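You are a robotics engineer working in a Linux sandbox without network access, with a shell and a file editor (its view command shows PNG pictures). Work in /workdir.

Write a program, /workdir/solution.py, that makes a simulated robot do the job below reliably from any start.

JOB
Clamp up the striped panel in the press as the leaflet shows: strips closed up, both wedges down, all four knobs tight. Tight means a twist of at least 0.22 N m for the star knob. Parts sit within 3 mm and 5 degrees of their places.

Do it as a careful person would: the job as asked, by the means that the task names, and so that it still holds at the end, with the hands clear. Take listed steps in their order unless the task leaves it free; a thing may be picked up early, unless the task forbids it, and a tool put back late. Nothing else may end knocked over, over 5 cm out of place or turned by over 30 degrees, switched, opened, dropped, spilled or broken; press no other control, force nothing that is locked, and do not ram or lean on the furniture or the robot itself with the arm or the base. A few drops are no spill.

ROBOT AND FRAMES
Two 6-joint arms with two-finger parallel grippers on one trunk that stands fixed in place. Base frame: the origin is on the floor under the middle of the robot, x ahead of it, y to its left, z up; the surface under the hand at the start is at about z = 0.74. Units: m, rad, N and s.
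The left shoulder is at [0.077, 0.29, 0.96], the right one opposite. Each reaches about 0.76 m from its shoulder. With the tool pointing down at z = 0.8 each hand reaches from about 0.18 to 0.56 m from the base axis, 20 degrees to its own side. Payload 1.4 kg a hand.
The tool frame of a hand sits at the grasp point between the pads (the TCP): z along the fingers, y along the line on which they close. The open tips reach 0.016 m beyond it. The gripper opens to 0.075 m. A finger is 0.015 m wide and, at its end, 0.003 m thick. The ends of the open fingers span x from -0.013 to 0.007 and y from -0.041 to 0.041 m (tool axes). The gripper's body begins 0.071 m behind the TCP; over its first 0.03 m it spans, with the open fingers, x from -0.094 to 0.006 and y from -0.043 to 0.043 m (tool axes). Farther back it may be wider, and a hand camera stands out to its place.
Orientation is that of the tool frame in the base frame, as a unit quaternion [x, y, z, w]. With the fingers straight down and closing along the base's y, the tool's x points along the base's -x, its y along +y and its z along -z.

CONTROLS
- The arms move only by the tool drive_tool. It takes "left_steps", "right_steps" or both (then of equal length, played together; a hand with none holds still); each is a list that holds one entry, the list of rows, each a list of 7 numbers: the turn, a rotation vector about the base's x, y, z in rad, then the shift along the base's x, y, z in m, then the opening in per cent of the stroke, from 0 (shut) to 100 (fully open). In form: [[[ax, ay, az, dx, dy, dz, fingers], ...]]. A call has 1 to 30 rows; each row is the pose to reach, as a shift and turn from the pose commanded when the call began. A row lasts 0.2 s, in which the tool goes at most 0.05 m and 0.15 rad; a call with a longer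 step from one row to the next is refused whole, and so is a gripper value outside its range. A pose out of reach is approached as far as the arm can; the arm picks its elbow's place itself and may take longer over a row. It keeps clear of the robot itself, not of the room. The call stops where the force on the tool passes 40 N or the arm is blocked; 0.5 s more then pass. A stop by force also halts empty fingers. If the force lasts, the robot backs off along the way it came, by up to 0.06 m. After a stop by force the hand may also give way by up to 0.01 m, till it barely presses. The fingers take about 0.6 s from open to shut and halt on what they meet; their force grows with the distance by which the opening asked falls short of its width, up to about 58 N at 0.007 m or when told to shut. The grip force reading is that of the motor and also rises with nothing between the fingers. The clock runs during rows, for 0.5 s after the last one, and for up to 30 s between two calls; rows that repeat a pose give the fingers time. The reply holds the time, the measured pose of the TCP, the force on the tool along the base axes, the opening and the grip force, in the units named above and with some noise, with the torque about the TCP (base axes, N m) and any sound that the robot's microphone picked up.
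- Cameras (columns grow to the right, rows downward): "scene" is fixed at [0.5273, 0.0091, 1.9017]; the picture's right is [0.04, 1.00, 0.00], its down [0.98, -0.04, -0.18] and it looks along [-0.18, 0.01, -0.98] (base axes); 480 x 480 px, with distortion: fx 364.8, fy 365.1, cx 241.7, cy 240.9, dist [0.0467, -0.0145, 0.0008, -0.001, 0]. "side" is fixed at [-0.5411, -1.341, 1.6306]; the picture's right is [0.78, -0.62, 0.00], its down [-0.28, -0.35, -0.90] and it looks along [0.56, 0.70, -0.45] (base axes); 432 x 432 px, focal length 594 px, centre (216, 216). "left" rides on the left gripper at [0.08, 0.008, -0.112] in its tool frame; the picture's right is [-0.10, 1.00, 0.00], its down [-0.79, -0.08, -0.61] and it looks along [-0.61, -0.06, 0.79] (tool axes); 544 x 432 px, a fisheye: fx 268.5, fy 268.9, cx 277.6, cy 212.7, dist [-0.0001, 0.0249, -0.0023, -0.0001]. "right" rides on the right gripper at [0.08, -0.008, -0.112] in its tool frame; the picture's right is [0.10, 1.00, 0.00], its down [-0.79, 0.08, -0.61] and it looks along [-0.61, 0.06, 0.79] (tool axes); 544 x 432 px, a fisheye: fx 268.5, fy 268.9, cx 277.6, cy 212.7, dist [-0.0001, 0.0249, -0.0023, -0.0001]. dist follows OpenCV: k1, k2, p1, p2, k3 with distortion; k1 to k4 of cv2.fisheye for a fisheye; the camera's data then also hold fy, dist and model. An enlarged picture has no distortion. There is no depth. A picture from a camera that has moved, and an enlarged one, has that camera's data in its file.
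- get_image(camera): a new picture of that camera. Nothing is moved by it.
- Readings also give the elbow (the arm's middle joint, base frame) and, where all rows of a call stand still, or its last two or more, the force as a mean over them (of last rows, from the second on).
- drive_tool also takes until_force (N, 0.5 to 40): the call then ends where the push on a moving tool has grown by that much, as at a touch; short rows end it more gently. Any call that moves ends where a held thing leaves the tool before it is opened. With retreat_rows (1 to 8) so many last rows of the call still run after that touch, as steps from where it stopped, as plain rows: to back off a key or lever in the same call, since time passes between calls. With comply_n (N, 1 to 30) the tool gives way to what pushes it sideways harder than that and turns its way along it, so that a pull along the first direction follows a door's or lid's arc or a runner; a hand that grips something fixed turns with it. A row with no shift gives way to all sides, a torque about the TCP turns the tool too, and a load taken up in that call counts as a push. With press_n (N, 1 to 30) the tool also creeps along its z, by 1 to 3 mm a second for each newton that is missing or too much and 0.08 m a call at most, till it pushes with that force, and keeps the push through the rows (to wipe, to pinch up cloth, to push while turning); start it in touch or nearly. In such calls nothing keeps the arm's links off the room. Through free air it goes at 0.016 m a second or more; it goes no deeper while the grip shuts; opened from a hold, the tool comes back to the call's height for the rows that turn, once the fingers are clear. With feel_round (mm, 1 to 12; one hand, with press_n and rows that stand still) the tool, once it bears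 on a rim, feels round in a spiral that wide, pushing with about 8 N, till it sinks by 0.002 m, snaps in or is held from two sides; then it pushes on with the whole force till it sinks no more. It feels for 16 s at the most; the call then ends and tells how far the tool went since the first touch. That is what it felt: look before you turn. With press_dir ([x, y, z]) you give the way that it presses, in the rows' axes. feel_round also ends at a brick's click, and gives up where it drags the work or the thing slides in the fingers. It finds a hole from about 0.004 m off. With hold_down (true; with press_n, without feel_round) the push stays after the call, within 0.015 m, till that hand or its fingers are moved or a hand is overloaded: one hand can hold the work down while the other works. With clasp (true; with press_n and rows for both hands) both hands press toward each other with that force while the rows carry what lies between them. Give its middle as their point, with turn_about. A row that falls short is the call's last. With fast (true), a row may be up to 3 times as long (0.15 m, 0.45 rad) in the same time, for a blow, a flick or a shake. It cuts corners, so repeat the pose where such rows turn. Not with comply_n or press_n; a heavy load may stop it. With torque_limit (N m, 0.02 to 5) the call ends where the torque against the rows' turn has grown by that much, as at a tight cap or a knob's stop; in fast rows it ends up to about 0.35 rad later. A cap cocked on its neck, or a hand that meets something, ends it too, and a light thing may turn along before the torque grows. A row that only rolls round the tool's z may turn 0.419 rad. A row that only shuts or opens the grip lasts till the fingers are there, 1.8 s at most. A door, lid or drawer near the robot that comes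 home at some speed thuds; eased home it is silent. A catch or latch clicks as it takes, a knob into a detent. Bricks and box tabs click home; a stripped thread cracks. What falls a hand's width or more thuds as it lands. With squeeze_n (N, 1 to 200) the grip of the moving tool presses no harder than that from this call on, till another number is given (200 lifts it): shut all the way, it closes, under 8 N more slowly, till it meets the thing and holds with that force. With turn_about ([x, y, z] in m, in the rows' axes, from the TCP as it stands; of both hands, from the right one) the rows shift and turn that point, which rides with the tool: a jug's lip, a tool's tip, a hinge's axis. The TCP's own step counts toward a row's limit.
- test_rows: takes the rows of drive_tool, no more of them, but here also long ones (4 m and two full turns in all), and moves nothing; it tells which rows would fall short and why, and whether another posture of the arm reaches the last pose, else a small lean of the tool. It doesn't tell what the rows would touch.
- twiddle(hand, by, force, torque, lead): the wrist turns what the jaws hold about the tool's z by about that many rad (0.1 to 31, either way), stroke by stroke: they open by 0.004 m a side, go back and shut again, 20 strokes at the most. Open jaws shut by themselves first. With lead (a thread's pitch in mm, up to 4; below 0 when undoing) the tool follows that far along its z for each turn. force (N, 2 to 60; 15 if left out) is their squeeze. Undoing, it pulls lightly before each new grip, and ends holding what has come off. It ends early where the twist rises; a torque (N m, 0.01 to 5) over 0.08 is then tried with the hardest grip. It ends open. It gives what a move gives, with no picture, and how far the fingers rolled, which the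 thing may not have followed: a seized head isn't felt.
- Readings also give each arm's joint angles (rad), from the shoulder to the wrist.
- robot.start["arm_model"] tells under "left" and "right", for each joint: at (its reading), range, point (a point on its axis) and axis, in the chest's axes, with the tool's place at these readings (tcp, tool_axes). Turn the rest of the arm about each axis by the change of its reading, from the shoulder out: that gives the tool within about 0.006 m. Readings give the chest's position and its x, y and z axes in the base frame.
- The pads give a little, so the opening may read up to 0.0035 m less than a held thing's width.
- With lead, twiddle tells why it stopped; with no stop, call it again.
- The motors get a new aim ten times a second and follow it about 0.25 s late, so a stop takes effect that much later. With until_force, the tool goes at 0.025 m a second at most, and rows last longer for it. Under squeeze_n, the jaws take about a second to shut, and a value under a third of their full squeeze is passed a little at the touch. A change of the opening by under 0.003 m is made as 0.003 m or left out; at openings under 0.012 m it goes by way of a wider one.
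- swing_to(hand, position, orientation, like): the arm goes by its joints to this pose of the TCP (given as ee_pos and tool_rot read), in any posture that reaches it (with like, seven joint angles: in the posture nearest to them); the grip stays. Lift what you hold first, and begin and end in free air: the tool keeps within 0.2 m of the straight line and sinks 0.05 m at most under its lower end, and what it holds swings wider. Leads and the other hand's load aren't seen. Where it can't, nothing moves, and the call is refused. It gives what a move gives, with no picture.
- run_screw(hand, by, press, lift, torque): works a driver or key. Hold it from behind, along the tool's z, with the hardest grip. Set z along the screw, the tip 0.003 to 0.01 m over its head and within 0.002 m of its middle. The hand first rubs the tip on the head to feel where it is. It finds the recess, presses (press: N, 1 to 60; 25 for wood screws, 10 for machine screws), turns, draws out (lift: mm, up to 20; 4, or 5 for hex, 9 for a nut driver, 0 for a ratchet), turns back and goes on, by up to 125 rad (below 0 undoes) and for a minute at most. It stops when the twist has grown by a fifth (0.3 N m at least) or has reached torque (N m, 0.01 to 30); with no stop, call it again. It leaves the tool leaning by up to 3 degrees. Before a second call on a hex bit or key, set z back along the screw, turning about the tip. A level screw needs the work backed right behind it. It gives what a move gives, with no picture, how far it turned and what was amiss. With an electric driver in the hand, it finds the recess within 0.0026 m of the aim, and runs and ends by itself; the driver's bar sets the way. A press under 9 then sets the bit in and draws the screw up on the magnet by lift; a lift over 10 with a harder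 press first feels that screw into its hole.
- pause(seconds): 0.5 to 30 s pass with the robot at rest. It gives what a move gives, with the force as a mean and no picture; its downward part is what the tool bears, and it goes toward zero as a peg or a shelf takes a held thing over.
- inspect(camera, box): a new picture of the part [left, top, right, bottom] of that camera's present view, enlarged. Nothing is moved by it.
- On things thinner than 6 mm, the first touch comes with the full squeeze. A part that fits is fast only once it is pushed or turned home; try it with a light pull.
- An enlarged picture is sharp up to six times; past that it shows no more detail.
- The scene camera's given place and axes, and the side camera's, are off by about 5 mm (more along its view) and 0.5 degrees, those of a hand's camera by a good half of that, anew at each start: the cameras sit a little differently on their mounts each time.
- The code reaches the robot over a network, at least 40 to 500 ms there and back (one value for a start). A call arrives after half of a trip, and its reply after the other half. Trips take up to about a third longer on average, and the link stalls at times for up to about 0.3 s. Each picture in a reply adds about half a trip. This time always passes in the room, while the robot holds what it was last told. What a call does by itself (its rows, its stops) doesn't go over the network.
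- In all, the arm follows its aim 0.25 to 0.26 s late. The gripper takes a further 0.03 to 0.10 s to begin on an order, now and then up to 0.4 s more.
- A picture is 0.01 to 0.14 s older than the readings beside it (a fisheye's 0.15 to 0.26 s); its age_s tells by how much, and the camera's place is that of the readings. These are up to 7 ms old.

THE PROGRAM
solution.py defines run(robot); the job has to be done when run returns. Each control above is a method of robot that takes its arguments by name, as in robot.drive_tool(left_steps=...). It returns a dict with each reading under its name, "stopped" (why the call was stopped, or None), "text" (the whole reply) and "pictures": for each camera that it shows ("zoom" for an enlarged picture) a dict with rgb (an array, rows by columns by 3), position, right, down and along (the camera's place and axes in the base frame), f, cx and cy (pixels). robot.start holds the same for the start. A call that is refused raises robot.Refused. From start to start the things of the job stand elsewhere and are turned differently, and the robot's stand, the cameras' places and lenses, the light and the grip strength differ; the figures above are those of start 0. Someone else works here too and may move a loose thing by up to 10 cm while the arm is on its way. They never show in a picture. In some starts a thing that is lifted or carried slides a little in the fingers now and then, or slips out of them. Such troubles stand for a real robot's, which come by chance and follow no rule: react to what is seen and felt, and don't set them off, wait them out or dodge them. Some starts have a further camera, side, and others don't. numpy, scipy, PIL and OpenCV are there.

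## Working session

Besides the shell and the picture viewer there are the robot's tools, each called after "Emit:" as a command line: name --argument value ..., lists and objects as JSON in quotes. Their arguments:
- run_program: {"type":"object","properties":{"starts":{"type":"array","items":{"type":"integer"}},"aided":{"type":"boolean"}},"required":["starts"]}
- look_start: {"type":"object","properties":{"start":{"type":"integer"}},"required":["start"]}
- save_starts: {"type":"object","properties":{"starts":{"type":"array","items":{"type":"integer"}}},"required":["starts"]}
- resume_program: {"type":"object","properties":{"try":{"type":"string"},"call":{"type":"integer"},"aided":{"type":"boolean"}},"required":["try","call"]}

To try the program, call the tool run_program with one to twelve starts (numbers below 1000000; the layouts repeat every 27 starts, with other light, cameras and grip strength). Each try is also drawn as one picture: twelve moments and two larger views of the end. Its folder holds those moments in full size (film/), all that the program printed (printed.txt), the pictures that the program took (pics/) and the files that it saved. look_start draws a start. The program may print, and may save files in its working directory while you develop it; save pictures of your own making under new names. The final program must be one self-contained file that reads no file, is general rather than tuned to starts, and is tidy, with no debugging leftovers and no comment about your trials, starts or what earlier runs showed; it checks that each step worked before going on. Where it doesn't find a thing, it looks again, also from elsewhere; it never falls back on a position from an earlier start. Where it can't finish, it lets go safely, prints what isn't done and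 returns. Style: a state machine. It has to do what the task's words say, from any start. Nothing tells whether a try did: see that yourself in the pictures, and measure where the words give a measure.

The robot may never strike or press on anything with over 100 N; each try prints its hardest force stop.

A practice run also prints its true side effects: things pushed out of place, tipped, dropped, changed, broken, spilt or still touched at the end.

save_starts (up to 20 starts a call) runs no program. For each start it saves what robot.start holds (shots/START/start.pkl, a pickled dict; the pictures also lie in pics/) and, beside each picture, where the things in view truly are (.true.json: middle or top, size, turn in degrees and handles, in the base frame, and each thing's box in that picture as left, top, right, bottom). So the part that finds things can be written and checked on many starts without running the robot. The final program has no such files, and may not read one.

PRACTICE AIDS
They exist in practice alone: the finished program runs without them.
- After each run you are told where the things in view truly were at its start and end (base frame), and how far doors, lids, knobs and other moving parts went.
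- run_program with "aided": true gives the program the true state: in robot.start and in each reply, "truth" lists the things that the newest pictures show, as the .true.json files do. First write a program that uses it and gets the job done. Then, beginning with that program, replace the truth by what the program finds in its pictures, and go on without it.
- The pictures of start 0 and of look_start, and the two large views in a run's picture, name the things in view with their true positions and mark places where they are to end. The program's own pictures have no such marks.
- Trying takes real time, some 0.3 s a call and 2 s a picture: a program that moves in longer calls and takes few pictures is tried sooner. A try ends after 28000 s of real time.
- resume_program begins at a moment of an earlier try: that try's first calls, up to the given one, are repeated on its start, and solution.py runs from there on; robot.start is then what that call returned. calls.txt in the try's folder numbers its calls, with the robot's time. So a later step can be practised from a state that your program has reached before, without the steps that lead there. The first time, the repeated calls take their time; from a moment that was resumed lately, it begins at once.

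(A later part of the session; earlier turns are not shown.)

View /workdir/runs/090_start481/film.png

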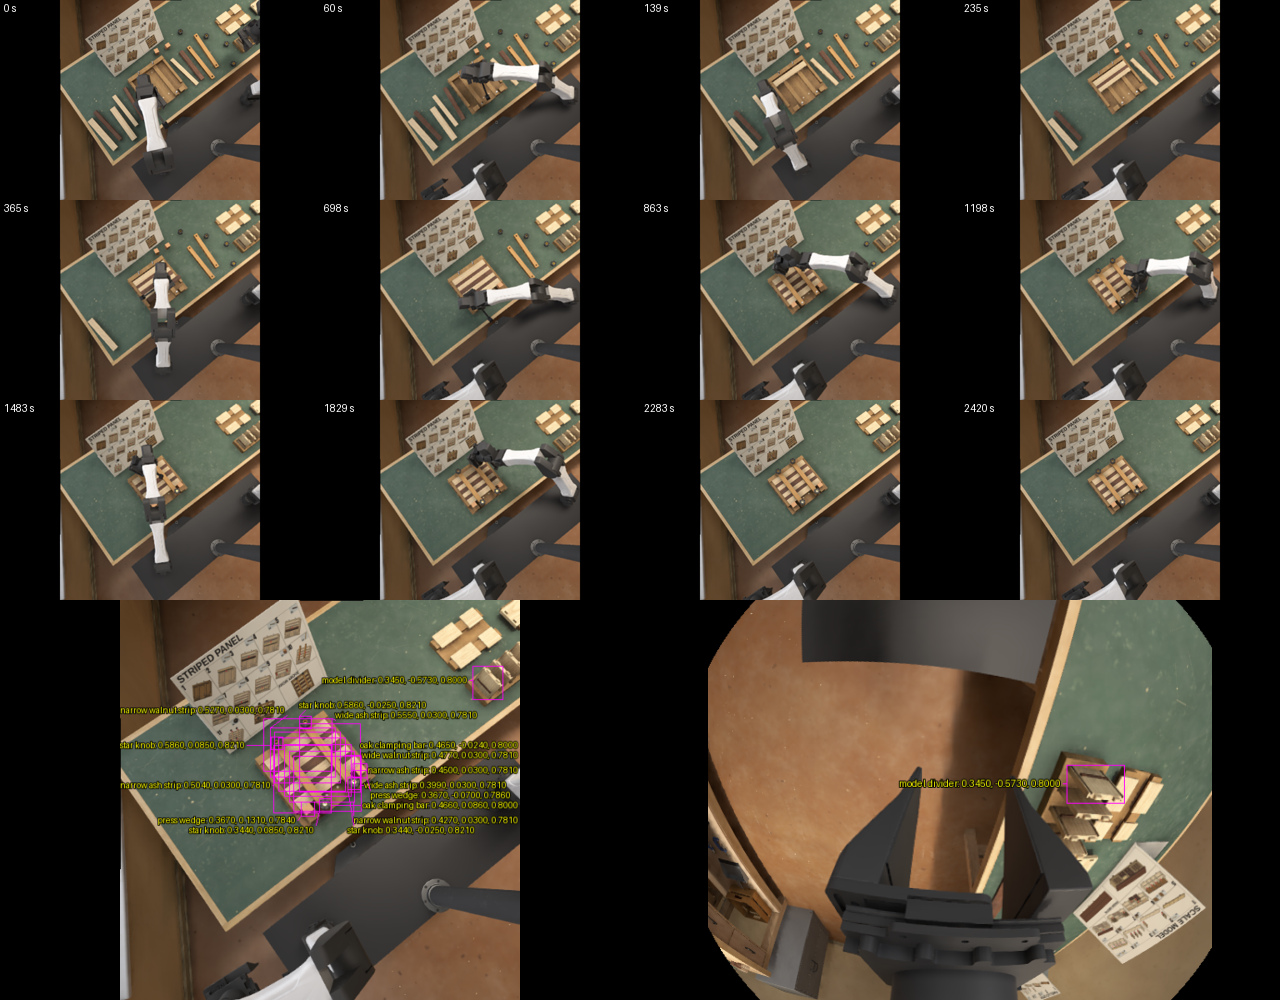

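View /workdir/runs/090_start482/film.png

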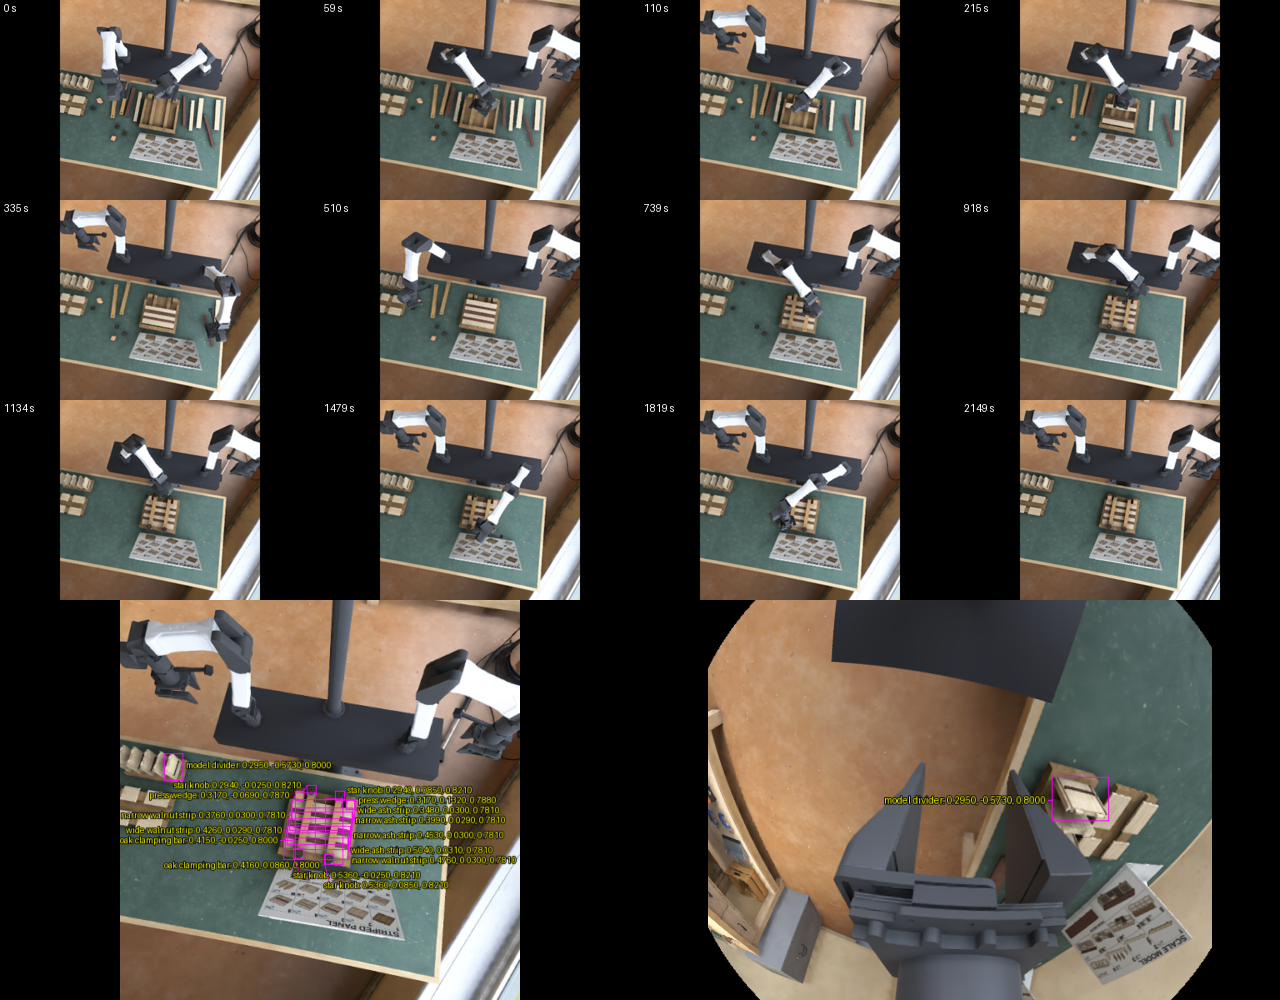

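```bash
cd /workdir; cat runs/090_start481/printed.txt; sed -n 1,200p solution.py
```

```text
recovering: the left arm stopped: stopped in row 3 (left hand): the held thing left the tool; the commanded pose is now the measured one
recovering: the left arm stopped: stopped in row 5 (left hand): the held thing left the tool; the commanded pose is now the measured one
recovering: the left arm stopped: stopped in row 3 (left hand): the held thing left the tool; the commanded pose is now the measured one
recovering: the left arm stopped: stopped in row 5 (left hand): the held thing left the tool; the commanded pose is now the measured one
done: strips closed up, wedges down, knobs tight at 0.58, 0.47, 0.88, 0.48 N m
"""Clamp up the striped panel in the press.

The scene camera finds the press and the loose parts. The hands' cameras then match the parts' edges to
measure each part before it is taken, in the fingers, and at its place; the same matches teach each arm
where its readings are wrong. A state machine (Job) lays and closes up the strips, sets and taps down the
wedges, lays the bars, and starts, runs down and tightens the knobs. After any trouble it puts down what
it holds, surveys the bench again and goes on with the first step that is not yet done.
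"""

from contextlib import suppress
from enum import Enum, auto
from itertools import islice, product

import cv2
import numpy as np
from scipy.spatial import ConvexHull
from scipy.spatial.transform import Rotation

cv2.setNumThreads(1)

# ---------------------------------------------------------------- geometry

X, Y, Z = np.eye(3)
BENCH = 0.74


def rot(v):
    return cv2.Rodrigues(np.asarray(v, float))[0]


def rotvec(R):
    return Rotation.from_matrix(R).as_rotvec()


def wrap(a, period=2 * np.pi):
    return (a + period / 2) % period - period / 2


def skew(v):
    return np.array([[0, -v[2], v[1]], [v[2], 0, -v[0]], [-v[1], v[0], 0]])


def unit(v):
    return v / np.linalg.norm(v, axis=-1, keepdims=True)


class Pose:
    """A rigid placement; `a @ b` chains two, `a(points)` maps points."""

    def __init__(self, p=(0, 0, 0), R=np.eye(3)):
        self.p, self.R = np.array(p, float), np.array(R, float)

    @staticmethod
    def flat(x, y, z, yaw=0.0):
        return Pose((x, y, z), rot(Z * yaw))

    def __matmul__(self, other):
        return Pose(self.p + self.R @ other.p, self.R @ other.R)

    def __call__(self, points):
        return np.asarray(points, float) @ self.R.T + self.p

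    @property
    def inv(self):
        return Pose(-self.R.T @ self.p, self.R.T)

    @property
    def yaw(self):
        return np.arctan2(self.R[1, 0], self.R[0, 0])

    @property
    def tilt(self):
        return np.arccos(np.clip(self.R[2, 2], -1, 1))

    def shifted(self, d):
        return Pose(self.p + d, self.R)

    def nudged(self, twist, pivot=None):
        """Shift by twist[:3] and turn by twist[3:] about the pivot, in the outer frame's axes."""
        pivot = self.p if pivot is None else pivot
        M = rot(twist[3:])
        return Pose(pivot + M @ (self.p - pivot) + twist[:3], M @ self.R)

    @staticmethod
    def of(twist):
        return Pose(twist[:3], rot(twist[3:]))

    def twist_to(self, other):
        return np.r_[other.p - self.p, rotvec(other.R @ self.R.T)]


def tool_axes(heading, lean=0.0):
    """Jaws level and across the heading; the fingers lean from straight down toward the heading."""
    return rot(Z * heading) @ rot(-Y * lean) @ np.diag([-1.0, 1.0, -1.0])


# ---------------------------------------------------------------- shapes

BOX_EDGES = [(0, 1), (2, 3), (4, 5), (6, 7), (0, 2), (1, 3), (4, 6), (5, 7), (0, 4), (1, 5), (2, 6), (3, 7)]


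def box(x0, x1, y0, y1, z0, z1):
    return np.array([[x, y, z] for x in (x0, x1) for y in (y0, y1) for z in (z0, z1)], float)


def ring(x, y, z, r, n=16):
    a = np.arange(n) * 2 * np.pi / n
    return np.c_[x + r * np.cos(a), y + r * np.sin(a), np.full(n, z)]


def post(x, y, r, z0, z1):
    return np.r_[ring(x, y, z0, r, 10), ring(x, y, z1, r, 10)]


def faces(corners):
    """The planes (normal, offset) round the convex solid with these corners."""
    return np.unique(np.round(ConvexHull(corners).equations, 7), axis=0)


def depth_in(points, solid):
    """Positive inside the solid, negative outside."""
    return -(points @ solid[:, :3].T + solid[:, 3]).max(-1)


def line_samples(a, b, step):
    a, d = np.asarray(a, float), np.subtract(b, a)
    n = max(2, int(np.linalg.norm(d) / step))
    return a + np.outer((np.arange(n) + 0.5) / n, d), np.tile(unit(d), (n, 1))


def loop_samples(points):
    return points, unit(np.roll(points, -1, 0) - np.roll(points, 1, 0))


class Shape:
    """Convex solids, and points with tangents on the edges that a camera can see; rims show only in outline."""

    def __init__(self, boxes=(), curves=(), studs=(), solids=(), rims=(), step=0.004):
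        self.studs, self.rims = studs, rims
        self.solids = [faces(corners) for corners in boxes]
        parts = [self._real(*line_samples(c[a], c[b], step)) for c in boxes for a, b in BOX_EDGES] + list(curves)
        self.P, self.T = (np.concatenate(x) for x in zip(*parts))
        others = [post(x, y, r * 0.97, z0, z1) for x, y, r, z0, z1 in studs] + list(solids)
        self.solids += [faces(corners) for corners in others]
        self.pieces = list(boxes) + others
        self.corners = np.concatenate(self.pieces)
        self.skin = np.concatenate([self.corners, self.P] + [P for P, _ in rims])
        self.low, self.high = self.corners.min(0), self.corners.max(0)
        self.middle = (self.low + self.high) / 2
        self.radius = np.linalg.norm(self.corners - self.middle, axis=1).max()

    def _real(self, P, T):
        """Drop edge points that lie inside the union of the boxes or on a flat part of its skin."""
        u = unit(np.cross(T, [0.36, 0.48, 0.8]))
        a = (np.arange(16) * np.pi / 8 + 0.1)[:, None, None]
        around = P + 3e-4 * (np.cos(a) * u + np.sin(a) * np.cross(T, u))
        filled = np.any([depth_in(around, s) > 0 for s in self.solids], 0).sum(0)
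        keep = (np.abs(filled - 8) > 1) & (filled < 15)
        return P[keep], T[keep]

    def edges(self, eye):
        """The fixed edges and the outlines of the round studs as seen from the eye."""
        parts = [(self.P, self.T)]
        for P, T in self.rims:
            outline = ~self.hides(P, 2 * P - eye)
            parts.append((P[outline], T[outline]))
        for x, y, r, z0, z1 in self.studs:
            toward = np.arctan2(eye[1] - y, eye[0] - x)
            half = np.arccos(r / max(np.hypot(eye[0] - x, eye[1] - y), 1.01 * r))
            for a in (toward - half, toward + half):
                u, v = x + r * np.cos(a), y + r * np.sin(a)
                parts.append(line_samples((u, v, z0), (u, v, z1), 0.0025))
        return tuple(np.concatenate(x) for x in zip(*parts))

    def gap(self, points, beyond):
        """About how near the points come to this shape; anything over `beyond` is not told apart."""
        points = points[np.all((points > self.low - beyond) & (points < self.high + beyond), 1)]
        return min(beyond, *(-depth_in(points, s).max() for s in self.solids)) if len(points) else beyond

    def hides(self, points, eye):
        """Which of the points this shape covers from the eye (all in its own frame)."""
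        D = eye - points
        along = np.clip(((self.middle - points) * D).sum(1) / (D * D).sum(1), 0, 1)
        near = np.flatnonzero(np.linalg.norm(points + along[:, None] * D - self.middle, axis=1) < self.radius)
        covered = np.zeros(len(points), bool)
        for solid in self.solids if len(near) else ():
            if np.any(depth_in(eye, solid) > 0):
                continue
            height = points[near] @ solid[:, :3].T + solid[:, 3] + 1e-4
            slope = D[near] @ solid[:, :3].T
            slope[np.abs(slope) < 1e-12] = 1e-12
            t = -height / slope
            covered[near] |= np.where(slope < 0, t, 0).max(1).clip(0) < np.where(slope > 0, t, 1).min(1).clip(None, 1)
        return covered


def gap_between(shape, other, pose, beyond):
    """About how near another shape, at that pose in this one's frame, comes to it."""
    middle = pose(other.middle)
    if np.linalg.norm(middle - np.clip(middle, shape.low, shape.high)) > other.radius + beyond:
```

Emit:
run_program --starts '[492,493,494,495,496,497,498,499,500,501,502,503]'

```text
start 492: the program ran to its end; ended at 2865 s after 1320 calls; force stops 0; side effects: none; picture: runs/091_start492/film.png
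truly, at the start (base frame, m): wide ash strip middle [0.467, 0.287, 0.749], turned -1.0 degrees; narrow walnut strip middle [0.599, 0.356, 0.749], turned 6.0 degrees; narrow ash strip middle [0.477, -0.2, 0.749], turned 1.0 degrees; wide walnut strip middle [0.327, -0.046, 0.749], turned 85.0 degrees; narrow ash strip middle [0.492, 0.229, 0.749], turned 1.0 degrees; narrow walnut strip middle [0.481, 0.179, 0.749], turned 1.0 degrees; wide ash strip middle [0.427, 0.429, 0.749], turned -175.0 degrees; press wedge middle [0.553, -0.264, 0.763], turned -12.0 degrees; oak clamping bar middle [0.462, -0.318, 0.75], turned -90.0 degrees; press wedge middle [0.639, -0.312, 0.763], turned 88.0 degrees; oak clamping bar middle [0.465, -0.376, 0.75], turned -93.0 degrees; star knob middle [0.393, -0.443, 0.751], turned 98.0 degrees; star knob middle [0.461, -0.541, 0.751], turned -35.0 degrees; star knob middle [0.452, -0.454, 0.751], turned 175.0 degrees; star knob middle [0.595, -0.473, 0.751], turned 18.0 degrees
truly, at the end (base frame, m): wide ash strip middle [0.605, -0.02, 0.781], turned -90.0 degrees; narrow walnut strip middle [0.477, -0.021, 0.781], turned -90.0 degrees; narrow ash strip middle [0.554, -0.02, 0.781], turned 90.0 degrees; wide walnut strip middle [0.527, -0.02, 0.781], turned 90.0 degrees; narrow ash strip middle [0.5, -0.02, 0.781], turned -90.0 degrees; narrow walnut strip middle [0.577, -0.019, 0.781], turned -90.0 degrees; wide ash strip middle [0.449, -0.021, 0.781], turned 90.0 degrees; press wedge middle [0.417, -0.121, 0.785], turned -90.0 degrees; oak clamping bar middle [0.516, 0.036, 0.8], turned -90.0 degrees; press wedge middle [0.417, 0.08, 0.784], turned -90.0 degrees; oak clamping bar middle [0.516, -0.075, 0.8], turned -90.0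 degrees; star knob middle [0.636, 0.035, 0.821], turned -5.0 degrees; star knob middle [0.394, 0.035, 0.821], turned -42.0 degrees; star knob middle [0.394, -0.075, 0.821], turned -130.0 degrees; star knob middle [0.636, -0.075, 0.821], turned -51.0 degrees; model divider middle [0.395, -0.623, 0.8], turned -90.0 degrees
done: strips closed up, wedges down, knobs tight at 0.52, 0.69, 0.69, 0.60 N m

start 493: the program ran to its end; ended at 2382 s after 1258 calls; force stops 0; side effects: none; picture: runs/091_start493/film.png
truly, at the start (base frame, m): wide ash strip middle [0.37, 0.293, 0.749], turned 0.0 degrees; narrow walnut strip middle [0.466, 0.355, 0.749], turned 166.0 degrees; narrow ash strip middle [0.393, -0.245, 0.749], turned -8.0 degrees; wide walnut strip middle [0.255, -0.412, 0.749], turned -92.0 degrees; narrow ash strip middle [0.382, 0.235, 0.749], turned 0.0 degrees; narrow walnut strip middle [0.347, 0.168, 0.749], turned 11.0 degrees; wide ash strip middle [0.381, 0.433, 0.749], turned 179.0 degrees; press wedge middle [0.488, -0.377, 0.763], turned -51.0 degrees; oak clamping bar middle [0.566, -0.542, 0.75], turned -97.0 degrees; press wedge middle [0.637, -0.317, 0.763], turned 79.0 degrees; oak clamping bar middle [0.557, -0.346, 0.75], turned 1.0 degrees; star knob middle [0.338, -0.495, 0.751], turned -116.0 degrees; star knob middle [0.694, -0.332, 0.751], turned -52.0 degrees; star knob middle [0.34, -0.353, 0.751], turned -85.0 degrees; star knob middle [0.424, -0.315, 0.751], turned 8.0 degrees; model divider middle [0.295, -0.623, 0.8], turned -90.0 degrees
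truly, at the end (base frame, m): wide ash strip middle [0.504, -0.02, 0.781], turned -90.0 degrees; narrow walnut strip middle [0.376, -0.021, 0.781], turned 90.0 degrees; narrow ash strip middle [0.399, -0.019, 0.781], turned 90.0 degrees; wide walnut strip middle [0.426, -0.02, 0.781], turned 90.0 degrees; narrow ash strip middle [0.453, -0.02, 0.781], turned -90.0 degrees; narrow walnut strip middle [0.476, -0.019, 0.781], turned -90.0 degrees; wide ash strip middle [0.348, -0.021, 0.781], turned 90.0 degrees; press wedge middle [0.317, -0.119, 0.787], turned -90.0 degrees; oak clamping bar middle [0.416, 0.035, 0.8], turned -90.0 degrees; press wedge middle [0.317, 0.08, 0.787], turned -90.0 degrees; oak clamping bar middle [0.415, -0.074, 0.8], turned 90.0 degrees; star knob middle [0.536, 0.035, 0.821], turned 151.0 degrees; star knob middle [0.294, 0.035, 0.821], turned -30.0 degrees; star knob middle [0.536, -0.075, 0.821], turned 138.0 degrees; star knob middle [0.294, -0.075, 0.821], turned 20.0 degrees; model divider middle [0.295, -0.623, 0.8], turned -90.0 degrees
recovering: a wide walnut has been moved
done: strips closed up, wedges down, knobs tight at 0.66, 0.52, 0.85, 0.38 N m

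start 494: the program ran to its end; ended at 2374 s after 1236 calls; force stops 0; side effects: none; picture: runs/091_start494/film.png
truly, at the start (base frame, m): wide ash strip middle [0.387, 0.3, 0.749], turned 5.0 degrees; narrow walnut strip middle [0.389, 0.373, 0.749], turned -4.0 degrees; narrow ash strip middle [0.429, -0.205, 0.749], turned -3.0 degrees; wide walnut strip middle [0.437, -0.277, 0.749], turned 5.0 degrees; narrow ash strip middle [0.415, 0.223, 0.749], turned 2.0 degrees; narrow walnut strip middle [0.607, 0.26, 0.749], turned -83.0 degrees; wide ash strip middle [0.415, 0.435, 0.749], turned 178.0 degrees; press wedge middle [0.605, -0.432, 0.763], turned 128.0 degrees; oak clamping bar middle [0.4, -0.345, 0.75], turned -87.0 degrees; press wedge middle [0.445, -0.543, 0.763], turned 30.0 degrees; oak clamping bar middle [0.419, -0.409, 0.75], turned -87.0 degrees; star knob middle [0.42, -0.479, 0.751], turned 72.0 degrees; star knob middle [0.328, -0.545, 0.751], turned -15.0 degrees; star knob middle [0.623, -0.245, 0.751], turned -80.0 degrees; star knob middle [0.623, -0.316, 0.751], turned 174.0 degrees; model divider middle [0.345, -0.623, 0.8], turned -90.0 degrees
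truly, at the end (base frame, m): wide ash strip middle [0.554, -0.019, 0.781], turned -90.0 degrees; narrow walnut strip middle [0.526, -0.019, 0.781], turned -90.0 degrees; narrow ash strip middle [0.503, -0.019, 0.781], turned 90.0 degrees; wide walnut strip middle [0.476, -0.021, 0.781], turned 90.0 degrees; narrow ash strip middle [0.449, -0.02, 0.781], turned -90.0 degrees; narrow walnut strip middle [0.426, -0.021, 0.781], turned -90.0 degrees; wide ash strip middle [0.398, -0.02, 0.781], turned 90.0 degrees; press wedge middle [0.367, 0.079, 0.787], turned -90.0 degrees; oak clamping bar middle [0.465, -0.075, 0.8], turned -90.0 degrees; press wedge middle [0.367, -0.12, 0.786], turned -90.0 degrees; oak clamping bar middle [0.466, 0.035, 0.8], turned -90.0 degrees; star knob middle [0.586, 0.035, 0.821], turned 86.0 degrees; star knob middle [0.586, -0.075, 0.821], turned 10.0 degrees; star knob middle [0.344, 0.035, 0.821], turned -138.0 degrees; star knob middle [0.344, -0.075, 0.821], turned 160.0 degrees; model divider middle [0.345, -0.623, 0.8], turned -90.0 degrees
done: strips closed up, wedges down, knobs tight at 0.54, 0.41, 0.82, 0.68 N m

start 495: the program ran to its end; ended at 2213 s after 1263 calls; force stops 0; side effects: none; picture: runs/091_start495/film.png
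truly, at the start (base frame, m): wide ash strip middle [0.389, 0.245, 0.749], turned -3.0 degrees; narrow walnut strip middle [0.373, 0.333, 0.749], turned 9.0 degrees; narrow ash strip middle [0.514, -0.281, 0.749], turned 3.0 degrees; wide walnut strip middle [0.44, -0.335, 0.749], turned 0.0 degrees; narrow ash strip middle [0.432, 0.185, 0.749], turned 0.0 degrees; narrow walnut strip middle [0.47, 0.13, 0.749], turned -5.0 degrees; wide ash strip middle [0.454, 0.383, 0.749], turned -179.0 degrees; press wedge middle [0.662, -0.169, 0.763], turned -6.0 degrees; oak clamping bar middle [0.433, -0.391, 0.75], turned -87.0 degrees; press wedge middle [0.722, -0.435, 0.763], turned -92.0 degrees; oak clamping bar middle [0.461, -0.474, 0.75], turned -83.0 degrees; star knob middle [0.265, -0.331, 0.751], turned 111.0 degrees; star knob middle [0.683, -0.494, 0.751], turned 162.0 degrees; star knob middle [0.408, -0.585, 0.751], turned 140.0 degrees; star knob middle [0.273, -0.472, 0.751], turned 24.0 degrees
truly, at the end (base frame, m): wide ash strip middle [0.554, -0.069, 0.781], turned -90.0 degrees; narrow walnut strip middle [0.426, -0.07, 0.781], turned -90.0 degrees; narrow ash strip middle [0.503, -0.07, 0.781], turned 90.0 degrees; wide walnut strip middle [0.476, -0.07, 0.781], turned 90.0 degrees; narrow ash strip middle [0.449, -0.071, 0.781], turned -90.0 degrees; narrow walnut strip middle [0.526, -0.07, 0.781], turned -90.0 degrees; wide ash strip middle [0.398, -0.071, 0.781], turned 90.0 degrees; press wedge middle [0.367, 0.029, 0.786], turned -90.0 degrees; oak clamping bar middle [0.464, -0.015, 0.8], turned -90.0 degrees; press wedge middle [0.367, -0.171, 0.787], turned -90.0 degrees; oak clamping bar middle [0.465, -0.125, 0.8], turned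 -90.0 degrees; star knob middle [0.344, -0.125, 0.821], turned -107.0 degrees; star knob middle [0.344, -0.015, 0.821], turned -170.0 degrees; star knob middle [0.586, -0.125, 0.821], turned 50.0 degrees; star knob middle [0.586, -0.015, 0.821], turned -72.0 degrees; model divider middle [0.345, -0.673, 0.8], turned -90.0 degrees
recovering: the fingers do not get down beside the knob
done: strips closed up, wedges down, knobs tight at 0.47, 0.57, 0.76, 0.63 N m

start 496: the program ran to its end; ended at 2677 s after 1248 calls; force stops 0; side effects: none; picture: runs/091_start496/film.png
truly, at the start (base frame, m): wide ash strip middle [0.324, 0.386, 0.749], turned 1.0 degrees; narrow walnut strip middle [0.39, 0.262, 0.749], turned -180.0 degrees; narrow ash strip middle [0.448, -0.103, 0.749], turned -1.0 degrees; wide walnut strip middle [0.401, -0.171, 0.749], turned 3.0 degrees; narrow ash strip middle [0.36, 0.312, 0.749], turned 2.0 degrees; narrow walnut strip middle [0.419, 0.438, 0.749], turned -2.0 degrees; wide ash strip middle [0.51, 0.495, 0.749], turned -177.0 degrees; press wedge middle [0.675, -0.257, 0.763], turned -12.0 degrees; oak clamping bar middle [0.351, -0.232, 0.75], turned -92.0 degrees; press wedge middle [0.319, -0.366, 0.763], turned -28.0 degrees; oak clamping bar middle [0.335, -0.289, 0.75], turned -94.0 degrees; star knob middle [0.387, -0.462, 0.751], turned 21.0 degrees; star knob middle [0.505, -0.298, 0.751], turned -93.0 degrees; star knob middle [0.259, -0.45, 0.751], turned 89.0 degrees; star knob middle [0.574, -0.25, 0.751], turned -146.0 degrees; model divider middle [0.295, -0.523, 0.8], turned -90.0 degrees
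truly, at the end (base frame, m): wide ash strip middle [0.505, 0.08, 0.781], turned -90.0 degrees; narrow walnut strip middle [0.477, 0.08, 0.781], turned 90.0 degrees; narrow ash strip middle [0.4, 0.08, 0.781], turned 90.0 degrees; wide walnut strip middle [0.427, 0.079, 0.781], turned 90.0 degrees; narrow ash strip middle [0.454, 0.08, 0.781], turned -90.0 degrees; narrow walnut strip middle [0.377, 0.08, 0.781], turned -90.0 degrees; wide ash strip middle [0.349, 0.079, 0.781], turned 90.0 degrees; press wedge middle [0.317, 0.179, 0.786], turned -90.0 degrees; oak clamping bar middle [0.416, 0.025, 0.8], turned -90.0 degrees; press wedge middle [0.317, -0.019, 0.785], turned -90.0 degrees; oak clamping bar middle [0.415, 0.135, 0.8], turned -90.0 degrees; star knob middle [0.536, 0.025, 0.821], turned 16.0 degrees; star knob middle [0.294, 0.025, 0.821], turned -72.0 degrees; star knob middle [0.294, 0.135, 0.821], turned 125.0 degrees; star knob middle [0.536, 0.135, 0.821], turned -139.0 degrees; model divider middle [0.295, -0.523, 0.8], turned -90.0 degrees
done: strips closed up, wedges down, knobs tight at 0.57, 0.45, 0.98, 0.57 N m

start 497: the program ran to its end; ended at 2549 s after 1412 calls; force stops 1, the hardest at 40 N; side effects: none; picture: runs/091_start497/film.png
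truly, at the start (base frame, m): wide ash strip middle [0.42, 0.4, 0.749], turned 5.0 degrees; narrow walnut strip middle [0.479, 0.49, 0.749], turned 176.0 degrees; narrow ash strip middle [0.48, -0.098, 0.749], turned 2.0 degrees; wide walnut strip middle [0.444, -0.168, 0.749], turned -1.0 degrees; narrow ash strip middle [0.457, 0.338, 0.749], turned -2.0 degrees; narrow walnut strip middle [0.473, 0.268, 0.749], turned -2.0 degrees; wide ash strip middle [0.472, 0.542, 0.749], turned -175.0 degrees; press wedge middle [0.33, -0.01, 0.763], turned -38.0 degrees; oak clamping bar middle [0.435, -0.247, 0.75], turned -88.0 degrees; press wedge middle [0.535, -0.412, 0.763], turned 163.0 degrees; oak clamping bar middle [0.484, -0.3, 0.75], turned -87.0 degrees; star knob middle [0.407, -0.36, 0.751], turned 177.0 degrees; star knob middle [0.472, -0.371, 0.751], turned 87.0 degrees; star knob middle [0.728, -0.321, 0.751], turned -49.0 degrees; star knob middle [0.804, -0.228, 0.751], turned -115.0 degrees; model divider middle [0.395, -0.523, 0.8], turned -90.0 degrees
truly, at the end (base frame, m): wide ash strip middle [0.605, 0.08, 0.781], turned -90.0 degrees; narrow walnut strip middle [0.477, 0.08, 0.781], turned 90.0 degrees; narrow ash strip middle [0.5, 0.079, 0.781], turned 90.0 degrees; wide walnut strip middle [0.527, 0.08, 0.781], turned 90.0 degrees; narrow ash strip middle [0.554, 0.08, 0.781], turned -90.0 degrees; narrow walnut strip middle [0.577, 0.08, 0.781], turned -90.0 degrees; wide ash strip middle [0.449, 0.08, 0.781], turned 90.0 degrees; press wedge middle [0.417, 0.179, 0.785], turned -90.0 degrees; oak clamping bar middle [0.516, 0.136, 0.8], turned -90.0 degrees; press wedge middle [0.417, -0.02, 0.786], turned -90.0 degrees; oak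 clamping bar middle [0.515, 0.025, 0.8], turned -90.0 degrees; star knob middle [0.636, 0.135, 0.821], turned 143.0 degrees; star knob middle [0.636, 0.025, 0.821], turned 81.0 degrees; star knob middle [0.394, 0.025, 0.821], turned -143.0 degrees; star knob middle [0.394, 0.135, 0.821], turned 177.0 degrees; model divider middle [0.395, -0.523, 0.8], turned -90.0 degrees
recovering: the narrow ash is not where it was expected
recovering: the knob is not seen in the fingers
recovering: the right arm stopped: stopped in row 1 (right hand): the force on the tool passed its limit at 40 N (the readings are from after the stop); the commanded pose is now the measured one
done: strips closed up, wedges down, knobs tight at 0.47, 0.56, 0.99, 0.58 N m

start 498: the program ran to its end; ended at 2367 s after 1313 calls; force stops 0; side effects: none; picture: runs/091_start498/film.png
truly, at the start (base frame, m): wide ash strip middle [0.475, 0.346, 0.749], turned 0.0 degrees; narrow walnut strip middle [0.341, 0.519, 0.749], turned -116.0 degrees; narrow ash strip middle [0.489, -0.16, 0.749], turned 0.0 degrees; wide walnut strip middle [0.412, -0.229, 0.749], turned 1.0 degrees; narrow ash strip middle [0.482, 0.285, 0.749], turned 0.0 degrees; narrow walnut strip middle [0.489, 0.228, 0.749], turned 0.0 degrees; wide ash strip middle [0.475, 0.469, 0.749], turned -180.0 degrees; press wedge middle [0.357, -0.035, 0.763], turned -57.0 degrees; oak clamping bar middle [0.485, -0.286, 0.75], turned -90.0 degrees; press wedge middle [0.645, -0.245, 0.763], turned -90.0 degrees; oak clamping bar middle [0.554, -0.415, 0.75], turned 107.0 degrees; star knob middle [0.345, -0.104, 0.751], turned 79.0 degrees; star knob middle [0.714, -0.33, 0.751], turned 9.0 degrees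; star knob middle [0.694, -0.217, 0.751], turned 4.0 degrees; star knob middle [0.317, -0.459, 0.751], turned -113.0 degrees; model divider middle [0.395, -0.573, 0.8], turned -90.0 degrees
truly, at the end (base frame, m): wide ash strip middle [0.605, 0.031, 0.781], turned -90.0 degrees; narrow walnut strip middle [0.477, 0.03, 0.781], turned 90.0 degrees; narrow ash strip middle [0.5, 0.03, 0.781], turned 90.0 degrees; wide walnut strip middle [0.527, 0.03, 0.781], turned 90.0 degrees; narrow ash strip middle [0.554, 0.03, 0.781], turned -90.0 degrees; narrow walnut strip middle [0.577, 0.03, 0.781], turned -90.0 degrees; wide ash strip middle [0.449, 0.03, 0.781], turned 90.0 degrees; press wedge middle [0.417, -0.069, 0.784], turned -90.0 degrees; oak clamping bar middle [0.516, 0.085, 0.8], turned -90.0 degrees; press wedge middle [0.417, 0.129, 0.786], turned -90.0 degrees; oak clamping bar middle [0.515, -0.025, 0.8], turned 90.0 degrees; star knob middle [0.636, 0.085, 0.821], turned 20.0 degrees; star knob middle [0.394, 0.085, 0.821], turned 88.0 degrees; star knob middle [0.636, -0.025, 0.821], turned -43.0 degrees; star knob middle [0.394, -0.025, 0.821], turned -106.0 degrees; model divider middle [0.395, -0.573, 0.8], turned -90.0 degrees
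done: strips closed up, wedges down, knobs tight at 0.86, 0.62, 1.06, 0.69 N m

start 499: the program ran to its end; ended at 2255 s after 1238 calls; force stops 0; side effects: none; picture: runs/091_start499/film.png
truly, at the start (base frame, m): wide ash strip middle [0.41, 0.301, 0.749], turned 2.0 degrees; narrow walnut strip middle [0.33, 0.38, 0.749], turned -178.0 degrees; narrow ash strip middle [0.38, -0.198, 0.749], turned -1.0 degrees; wide walnut strip middle [0.36, -0.268, 0.749], turned -6.0 degrees; narrow ash strip middle [0.467, 0.234, 0.749], turned 2.0 degrees; narrow walnut strip middle [0.453, 0.182, 0.749], turned 2.0 degrees; wide ash strip middle [0.377, 0.433, 0.749], turned 179.0 degrees; press wedge middle [0.58, -0.119, 0.763], turned -168.0 degrees; oak clamping bar middle [0.371, -0.334, 0.75], turned -89.0 degrees; press wedge middle [0.573, -0.217, 0.763], turned 90.0 degrees; oak clamping bar middle [0.424, -0.426, 0.75], turned -91.0 degrees; star knob middle [0.516, -0.486, 0.751], turned 46.0 degrees; star knob middle [0.713, -0.306, 0.751], turned -115.0 degrees; star knob middle [0.332, -0.477, 0.751], turned 79.0 degrees; star knob middle [0.45, -0.499, 0.751], turned 60.0 degrees; model divider middle [0.295, -0.623, 0.8], turned -90.0 degrees
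truly, at the end (base frame, m): wide ash strip middle [0.504, -0.02, 0.781], turned -90.0 degrees; narrow walnut strip middle [0.376, -0.019, 0.781], turned 90.0 degrees; narrow ash strip middle [0.399, -0.02, 0.781], turned 90.0 degrees; wide walnut strip middle [0.426, -0.02, 0.781], turned 90.0 degrees; narrow ash strip middle [0.453, -0.019, 0.781], turned -90.0 degrees; narrow walnut strip middle [0.476, -0.019, 0.781], turned -90.0 degrees; wide ash strip middle [0.348, -0.02, 0.781], turned 90.0 degrees; press wedge middle [0.317, 0.08, 0.787], turned -90.0 degrees; oak clamping bar middle [0.415, 0.036, 0.8], turned -90.0 degrees; press wedge middle [0.317, -0.12, 0.785], turned -90.0 degrees; oak clamping bar middle [0.415, -0.075, 0.8], turned -90.0 degrees; star knob middle [0.536, 0.035, 0.821], turned 27.0 degrees; star knob middle [0.294, 0.035, 0.821], turned -85.0 degrees; star knob middle [0.536, -0.075, 0.821], turned 95.0 degrees; star knob middle [0.294, -0.075, 0.821], turned 111.0 degrees; model divider middle [0.295, -0.623, 0.8], turned -90.0 degrees
done: strips closed up, wedges down, knobs tight at 0.57, 0.54, 0.78, 0.45 N m

start 500: the program ran to its end; ended at 3151 s after 1742 calls; force stops 0; side effects: none; picture: runs/091_start500/film.png
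truly, at the start (base frame, m): wide ash strip middle [0.478, 0.408, 0.749], turned 5.0 degrees; narrow walnut strip middle [0.541, 0.559, 0.749], turned 165.0 degrees; narrow ash strip middle [0.49, -0.111, 0.749], turned -3.0 degrees; wide walnut strip middle [0.525, -0.171, 0.749], turned -1.0 degrees; narrow ash strip middle [0.536, 0.341, 0.749], turned -2.0 degrees; narrow walnut strip middle [0.507, 0.27, 0.749], turned 9.0 degrees; wide ash strip middle [0.489, 0.517, 0.749], turned 174.0 degrees; press wedge middle [0.723, 0.005, 0.763], turned 40.0 degrees; oak clamping bar middle [0.513, -0.247, 0.75], turned -89.0 degrees; press wedge middle [0.456, -0.343, 0.763], turned -49.0 degrees; oak clamping bar middle [0.535, -0.294, 0.75], turned -90.0 degrees; star knob middle [0.377, -0.344, 0.751], turned -177.0 degrees; star knob middle [0.362, -0.174, 0.751], turned 63.0 degrees; star knob middle [0.777, -0.218, 0.751], turned 130.0 degrees; star knob middle [0.411, -0.399, 0.751], turned -89.0 degrees
truly, at the end (base frame, m): wide ash strip middle [0.655, 0.08, 0.781], turned -90.0 degrees; narrow walnut strip middle [0.527, 0.08, 0.781], turned 90.0 degrees; narrow ash strip middle [0.55, 0.079, 0.781], turned -90.0 degrees; wide walnut strip middle [0.577, 0.079, 0.781], turned 90.0 degrees; narrow ash strip middle [0.604, 0.08, 0.781], turned -90.0 degrees; narrow walnut strip middle [0.627, 0.08, 0.781], turned -90.0 degrees; wide ash strip middle [0.499, 0.08, 0.781], turned 90.0 degrees; press wedge middle [0.467, 0.179, 0.783], turned -90.0 degrees; oak clamping bar middle [0.565, 0.136, 0.8], turned -90.0 degrees; press wedge middle [0.467, -0.019, 0.784], turned -90.0 degrees; oak clamping bar middle [0.565, 0.025, 0.8], turned -90.0 degrees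; star knob middle [0.686, 0.135, 0.821], turned 153.0 degrees; star knob middle [0.686, 0.025, 0.821], turned -14.0 degrees; star knob middle [0.444, 0.135, 0.821], turned 84.0 degrees; star knob middle [0.444, 0.025, 0.821], turned -46.0 degrees; model divider middle [0.445, -0.523, 0.8], turned -90.0 degrees
recovering: the left arm stopped: stopped in row 4 (left hand): the held thing left the tool; the commanded pose is now the measured one
recovering: the narrow walnut is not seen in the fingers
recovering: a wide walnut has been moved
recovering: the fingers missed a knob
done: strips closed up, wedges down, knobs tight at 0.51, 0.59, 0.46, 0.58 N m

start 501: the program ran to its end; ended at 2381 s after 1245 calls; force stops 0; side effects: none; picture: runs/091_start501/film.png
truly, at the start (base frame, m): wide ash strip middle [0.485, 0.4, 0.749], turned -4.0 degrees; narrow walnut strip middle [0.359, 0.479, 0.749], turned -2.0 degrees; narrow ash strip middle [0.417, -0.1, 0.749], turned 0.0 degrees; wide walnut strip middle [0.478, -0.183, 0.749], turned 6.0 degrees; narrow ash strip middle [0.415, 0.336, 0.749], turned -1.0 degrees; narrow walnut strip middle [0.411, 0.265, 0.749], turned 9.0 degrees; wide ash strip middle [0.417, 0.534, 0.749], turned -177.0 degrees; press wedge middle [0.648, -0.067, 0.763], turned -162.0 degrees; oak clamping bar middle [0.598, -0.279, 0.75], turned -89.0 degrees; press wedge middle [0.592, -0.083, 0.763], turned -76.0 degrees; oak clamping bar middle [0.37, -0.437, 0.75], turned -76.0 degrees; star knob middle [0.313, -0.274, 0.751], turned -91.0 degrees; star knob middle [0.292, -0.175, 0.751], turned -89.0 degrees; star knob middle [0.677, -0.138, 0.751], turned 100.0 degrees; star knob middle [0.607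, -0.367, 0.751], turned 140.0 degrees; model divider middle [0.345, -0.523, 0.8], turned -90.0 degrees
truly, at the end (base frame, m): wide ash strip middle [0.555, 0.08, 0.781], turned -90.0 degrees; narrow walnut strip middle [0.427, 0.08, 0.781], turned -90.0 degrees; narrow ash strip middle [0.45, 0.08, 0.781], turned -90.0 degrees; wide walnut strip middle [0.477, 0.079, 0.781], turned 90.0 degrees; narrow ash strip middle [0.504, 0.08, 0.781], turned -90.0 degrees; narrow walnut strip middle [0.527, 0.08, 0.781], turned -90.0 degrees; wide ash strip middle [0.399, 0.079, 0.781], turned 90.0 degrees; press wedge middle [0.367, 0.178, 0.786], turned -90.0 degrees; oak clamping bar middle [0.465, 0.025, 0.8], turned -90.0 degrees; press wedge middle [0.367, -0.018, 0.785], turned -90.0 degrees; oak clamping bar middle [0.465, 0.135, 0.8], turned -90.0 degrees; star knob middle [0.586, 0.135, 0.821], turned -156.0 degrees; star knob middle [0.586, 0.025, 0.821], turned -167.0 degrees; star knob middle [0.344, 0.135, 0.821], turned 62.0 degrees; star knob middle [0.344, 0.025, 0.821], turned 159.0 degrees; model divider middle [0.345, -0.523, 0.8], turned -90.0 degrees
done: strips closed up, wedges down, knobs tight at 0.64, 0.68, 0.82, 0.57 N m

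start 502: the program ran to its end; ended at 3680 s after 1965 calls; force stops 0; side effects: none; picture: runs/091_start502/film.png
truly, at the start (base frame, m): wide ash strip middle [0.534, 0.247, 0.749], turned 1.0 degrees; narrow walnut strip middle [0.634, 0.324, 0.749], turned 177.0 degrees; narrow ash strip middle [0.561, -0.282, 0.749], turned -3.0 degrees; wide walnut strip middle [0.507, -0.338, 0.749], turned 1.0 degrees; narrow ash strip middle [0.508, 0.189, 0.749], turned -3.0 degrees; narrow walnut strip middle [0.623, 0.115, 0.749], turned -175.0 degrees; wide ash strip middle [0.479, 0.399, 0.749], turned -180.0 degrees; press wedge middle [0.75, -0.149, 0.763], turned 171.0 degrees; oak clamping bar middle [0.578, -0.397, 0.75], turned -91.0 degrees; press wedge middle [0.395, -0.141, 0.763], turned 83.0 degrees; oak clamping bar middle [0.551, -0.461, 0.75], turned -93.0 degrees; star knob middle [0.705, -0.594, 0.751], turned 164.0 degrees; star knob middle [0.36, -0.244, 0.751], turned 104.0 degrees; star knob middle [0.45, -0.59, 0.751], turned 45.0 degrees; star knob middle [0.619, -0.553, 0.751], turned -5.0 degrees; model divider middle [0.445, -0.673, 0.8], turned -90.0 degrees
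truly, at the end (base frame, m): wide ash strip middle [0.654, -0.07, 0.781], turned -90.0 degrees; narrow walnut strip middle [0.626, -0.069, 0.781], turned 90.0 degrees; narrow ash strip middle [0.603, -0.07, 0.781], turned 90.0 degrees; wide walnut strip middle [0.576, -0.07, 0.781], turned 90.0 degrees; narrow ash strip middle [0.549, -0.069, 0.781], turned -90.0 degrees; narrow walnut strip middle [0.526, -0.069, 0.781], turned 90.0 degrees; wide ash strip middle [0.498, -0.07, 0.781], turned 90.0 degrees; press wedge middle [0.467, 0.03, 0.787], turned -90.0 degrees; oak clamping bar middle [0.566, -0.014, 0.8], turned -90.0 degrees; press wedge middle [0.467, -0.169, 0.786], turned -90.0 degrees; oak clamping bar middle [0.565, -0.125, 0.8], turned -90.0 degrees; star knob middle [0.444, -0.015, 0.821], turned 164.0 degrees; star knob middle [0.444, -0.125, 0.821], turned 83.0 degrees; star knob middle [0.686, -0.015, 0.821], turned -5.0 degrees; star knob middle [0.686, -0.125, 0.821], turned -79.0 degrees
recovering: the knob is not where it was expected
done: strips closed up, wedges down, knobs tight at 0.46, 0.39, 0.74, 0.64 N m

start 503: the program ran to its end; ended at 2201 s after 1204 calls; force stops 0; side effects: none; picture: runs/091_start503/film.png
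truly, at the start (base frame, m): wide ash strip middle [0.428, 0.242, 0.749], turned -3.0 degrees; narrow walnut strip middle [0.477, 0.328, 0.749], turned 8.0 degrees; narrow ash strip middle [0.45, -0.243, 0.749], turned -1.0 degrees; wide walnut strip middle [0.482, -0.326, 0.749], turned 5.0 degrees; narrow ash strip middle [0.44, 0.178, 0.749], turned -5.0 degrees; narrow walnut strip middle [0.507, 0.12, 0.749], turned 177.0 degrees; wide ash strip middle [0.429, 0.391, 0.749], turned -177.0 degrees; press wedge middle [0.622, -0.4, 0.763], turned 81.0 degrees; oak clamping bar middle [0.445, -0.401, 0.75], turned -89.0 degrees; press wedge middle [0.285, -0.22, 0.763], turned 20.0 degrees; oak clamping bar middle [0.435, -0.444, 0.75], turned -90.0 degrees; star knob middle [0.396, -0.54, 0.751], turned -78.0 degrees; star knob middle [0.719, -0.425, 0.751], turned 82.0 degrees; star knob middle [0.559, -0.5, 0.751], turned -95.0 degrees; star knob middle [0.257, -0.484, 0.751], turned 92.0 degrees; model divider middle [0.345, -0.673, 0.8], turned -90.0 degrees
truly, at the end (base frame, m): wide ash strip middle [0.554, -0.069, 0.781], turned -90.0 degrees; narrow walnut strip middle [0.526, -0.07, 0.781], turned -90.0 degrees; narrow ash strip middle [0.503, -0.069, 0.781], turned 90.0 degrees; wide walnut strip middle [0.476, -0.071, 0.781], turned 90.0 degrees; narrow ash strip middle [0.449, -0.071, 0.781], turned -90.0 degrees; narrow walnut strip middle [0.426, -0.07, 0.781], turned 90.0 degrees; wide ash strip middle [0.398, -0.07, 0.781], turned 90.0 degrees; press wedge middle [0.367, 0.029, 0.786], turned -90.0 degrees; oak clamping bar middle [0.466, -0.125, 0.8], turned -90.0 degrees; press wedge middle [0.367, -0.169, 0.786], turned -90.0 degrees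; oak clamping bar middle [0.466, -0.015, 0.8], turned -90.0 degrees; star knob middle [0.586, -0.015, 0.821], turned -77.0 degrees; star knob middle [0.344, -0.015, 0.821], turned 94.0 degrees; star knob middle [0.586, -0.125, 0.821], turned -169.0 degrees; star knob middle [0.344, -0.125, 0.821], turned 128.0 degrees; model divider middle [0.345, -0.673, 0.8], turned -90.0 degrees
recovering: a narrow ash has been moved
done: strips closed up, wedges down, knobs tight at 0.56, 0.68, 1.06, 0.56 N m
```

```bash
cd /workdir && cmp solution.py tmp/final_v14.py && echo same && wc -l solution.py && python3 -m py_compile solution.py && echo compiles && grep -nE "open\(|pickle|truth|np\.load|imwrite|\.save\(" solution.py | head; ls -d */ | head -30
```

```text
same
2411 solution.py
compiles
__pycache__/
frozen/
pics/
runs/
shots/
src/
start0/
tmp/
```

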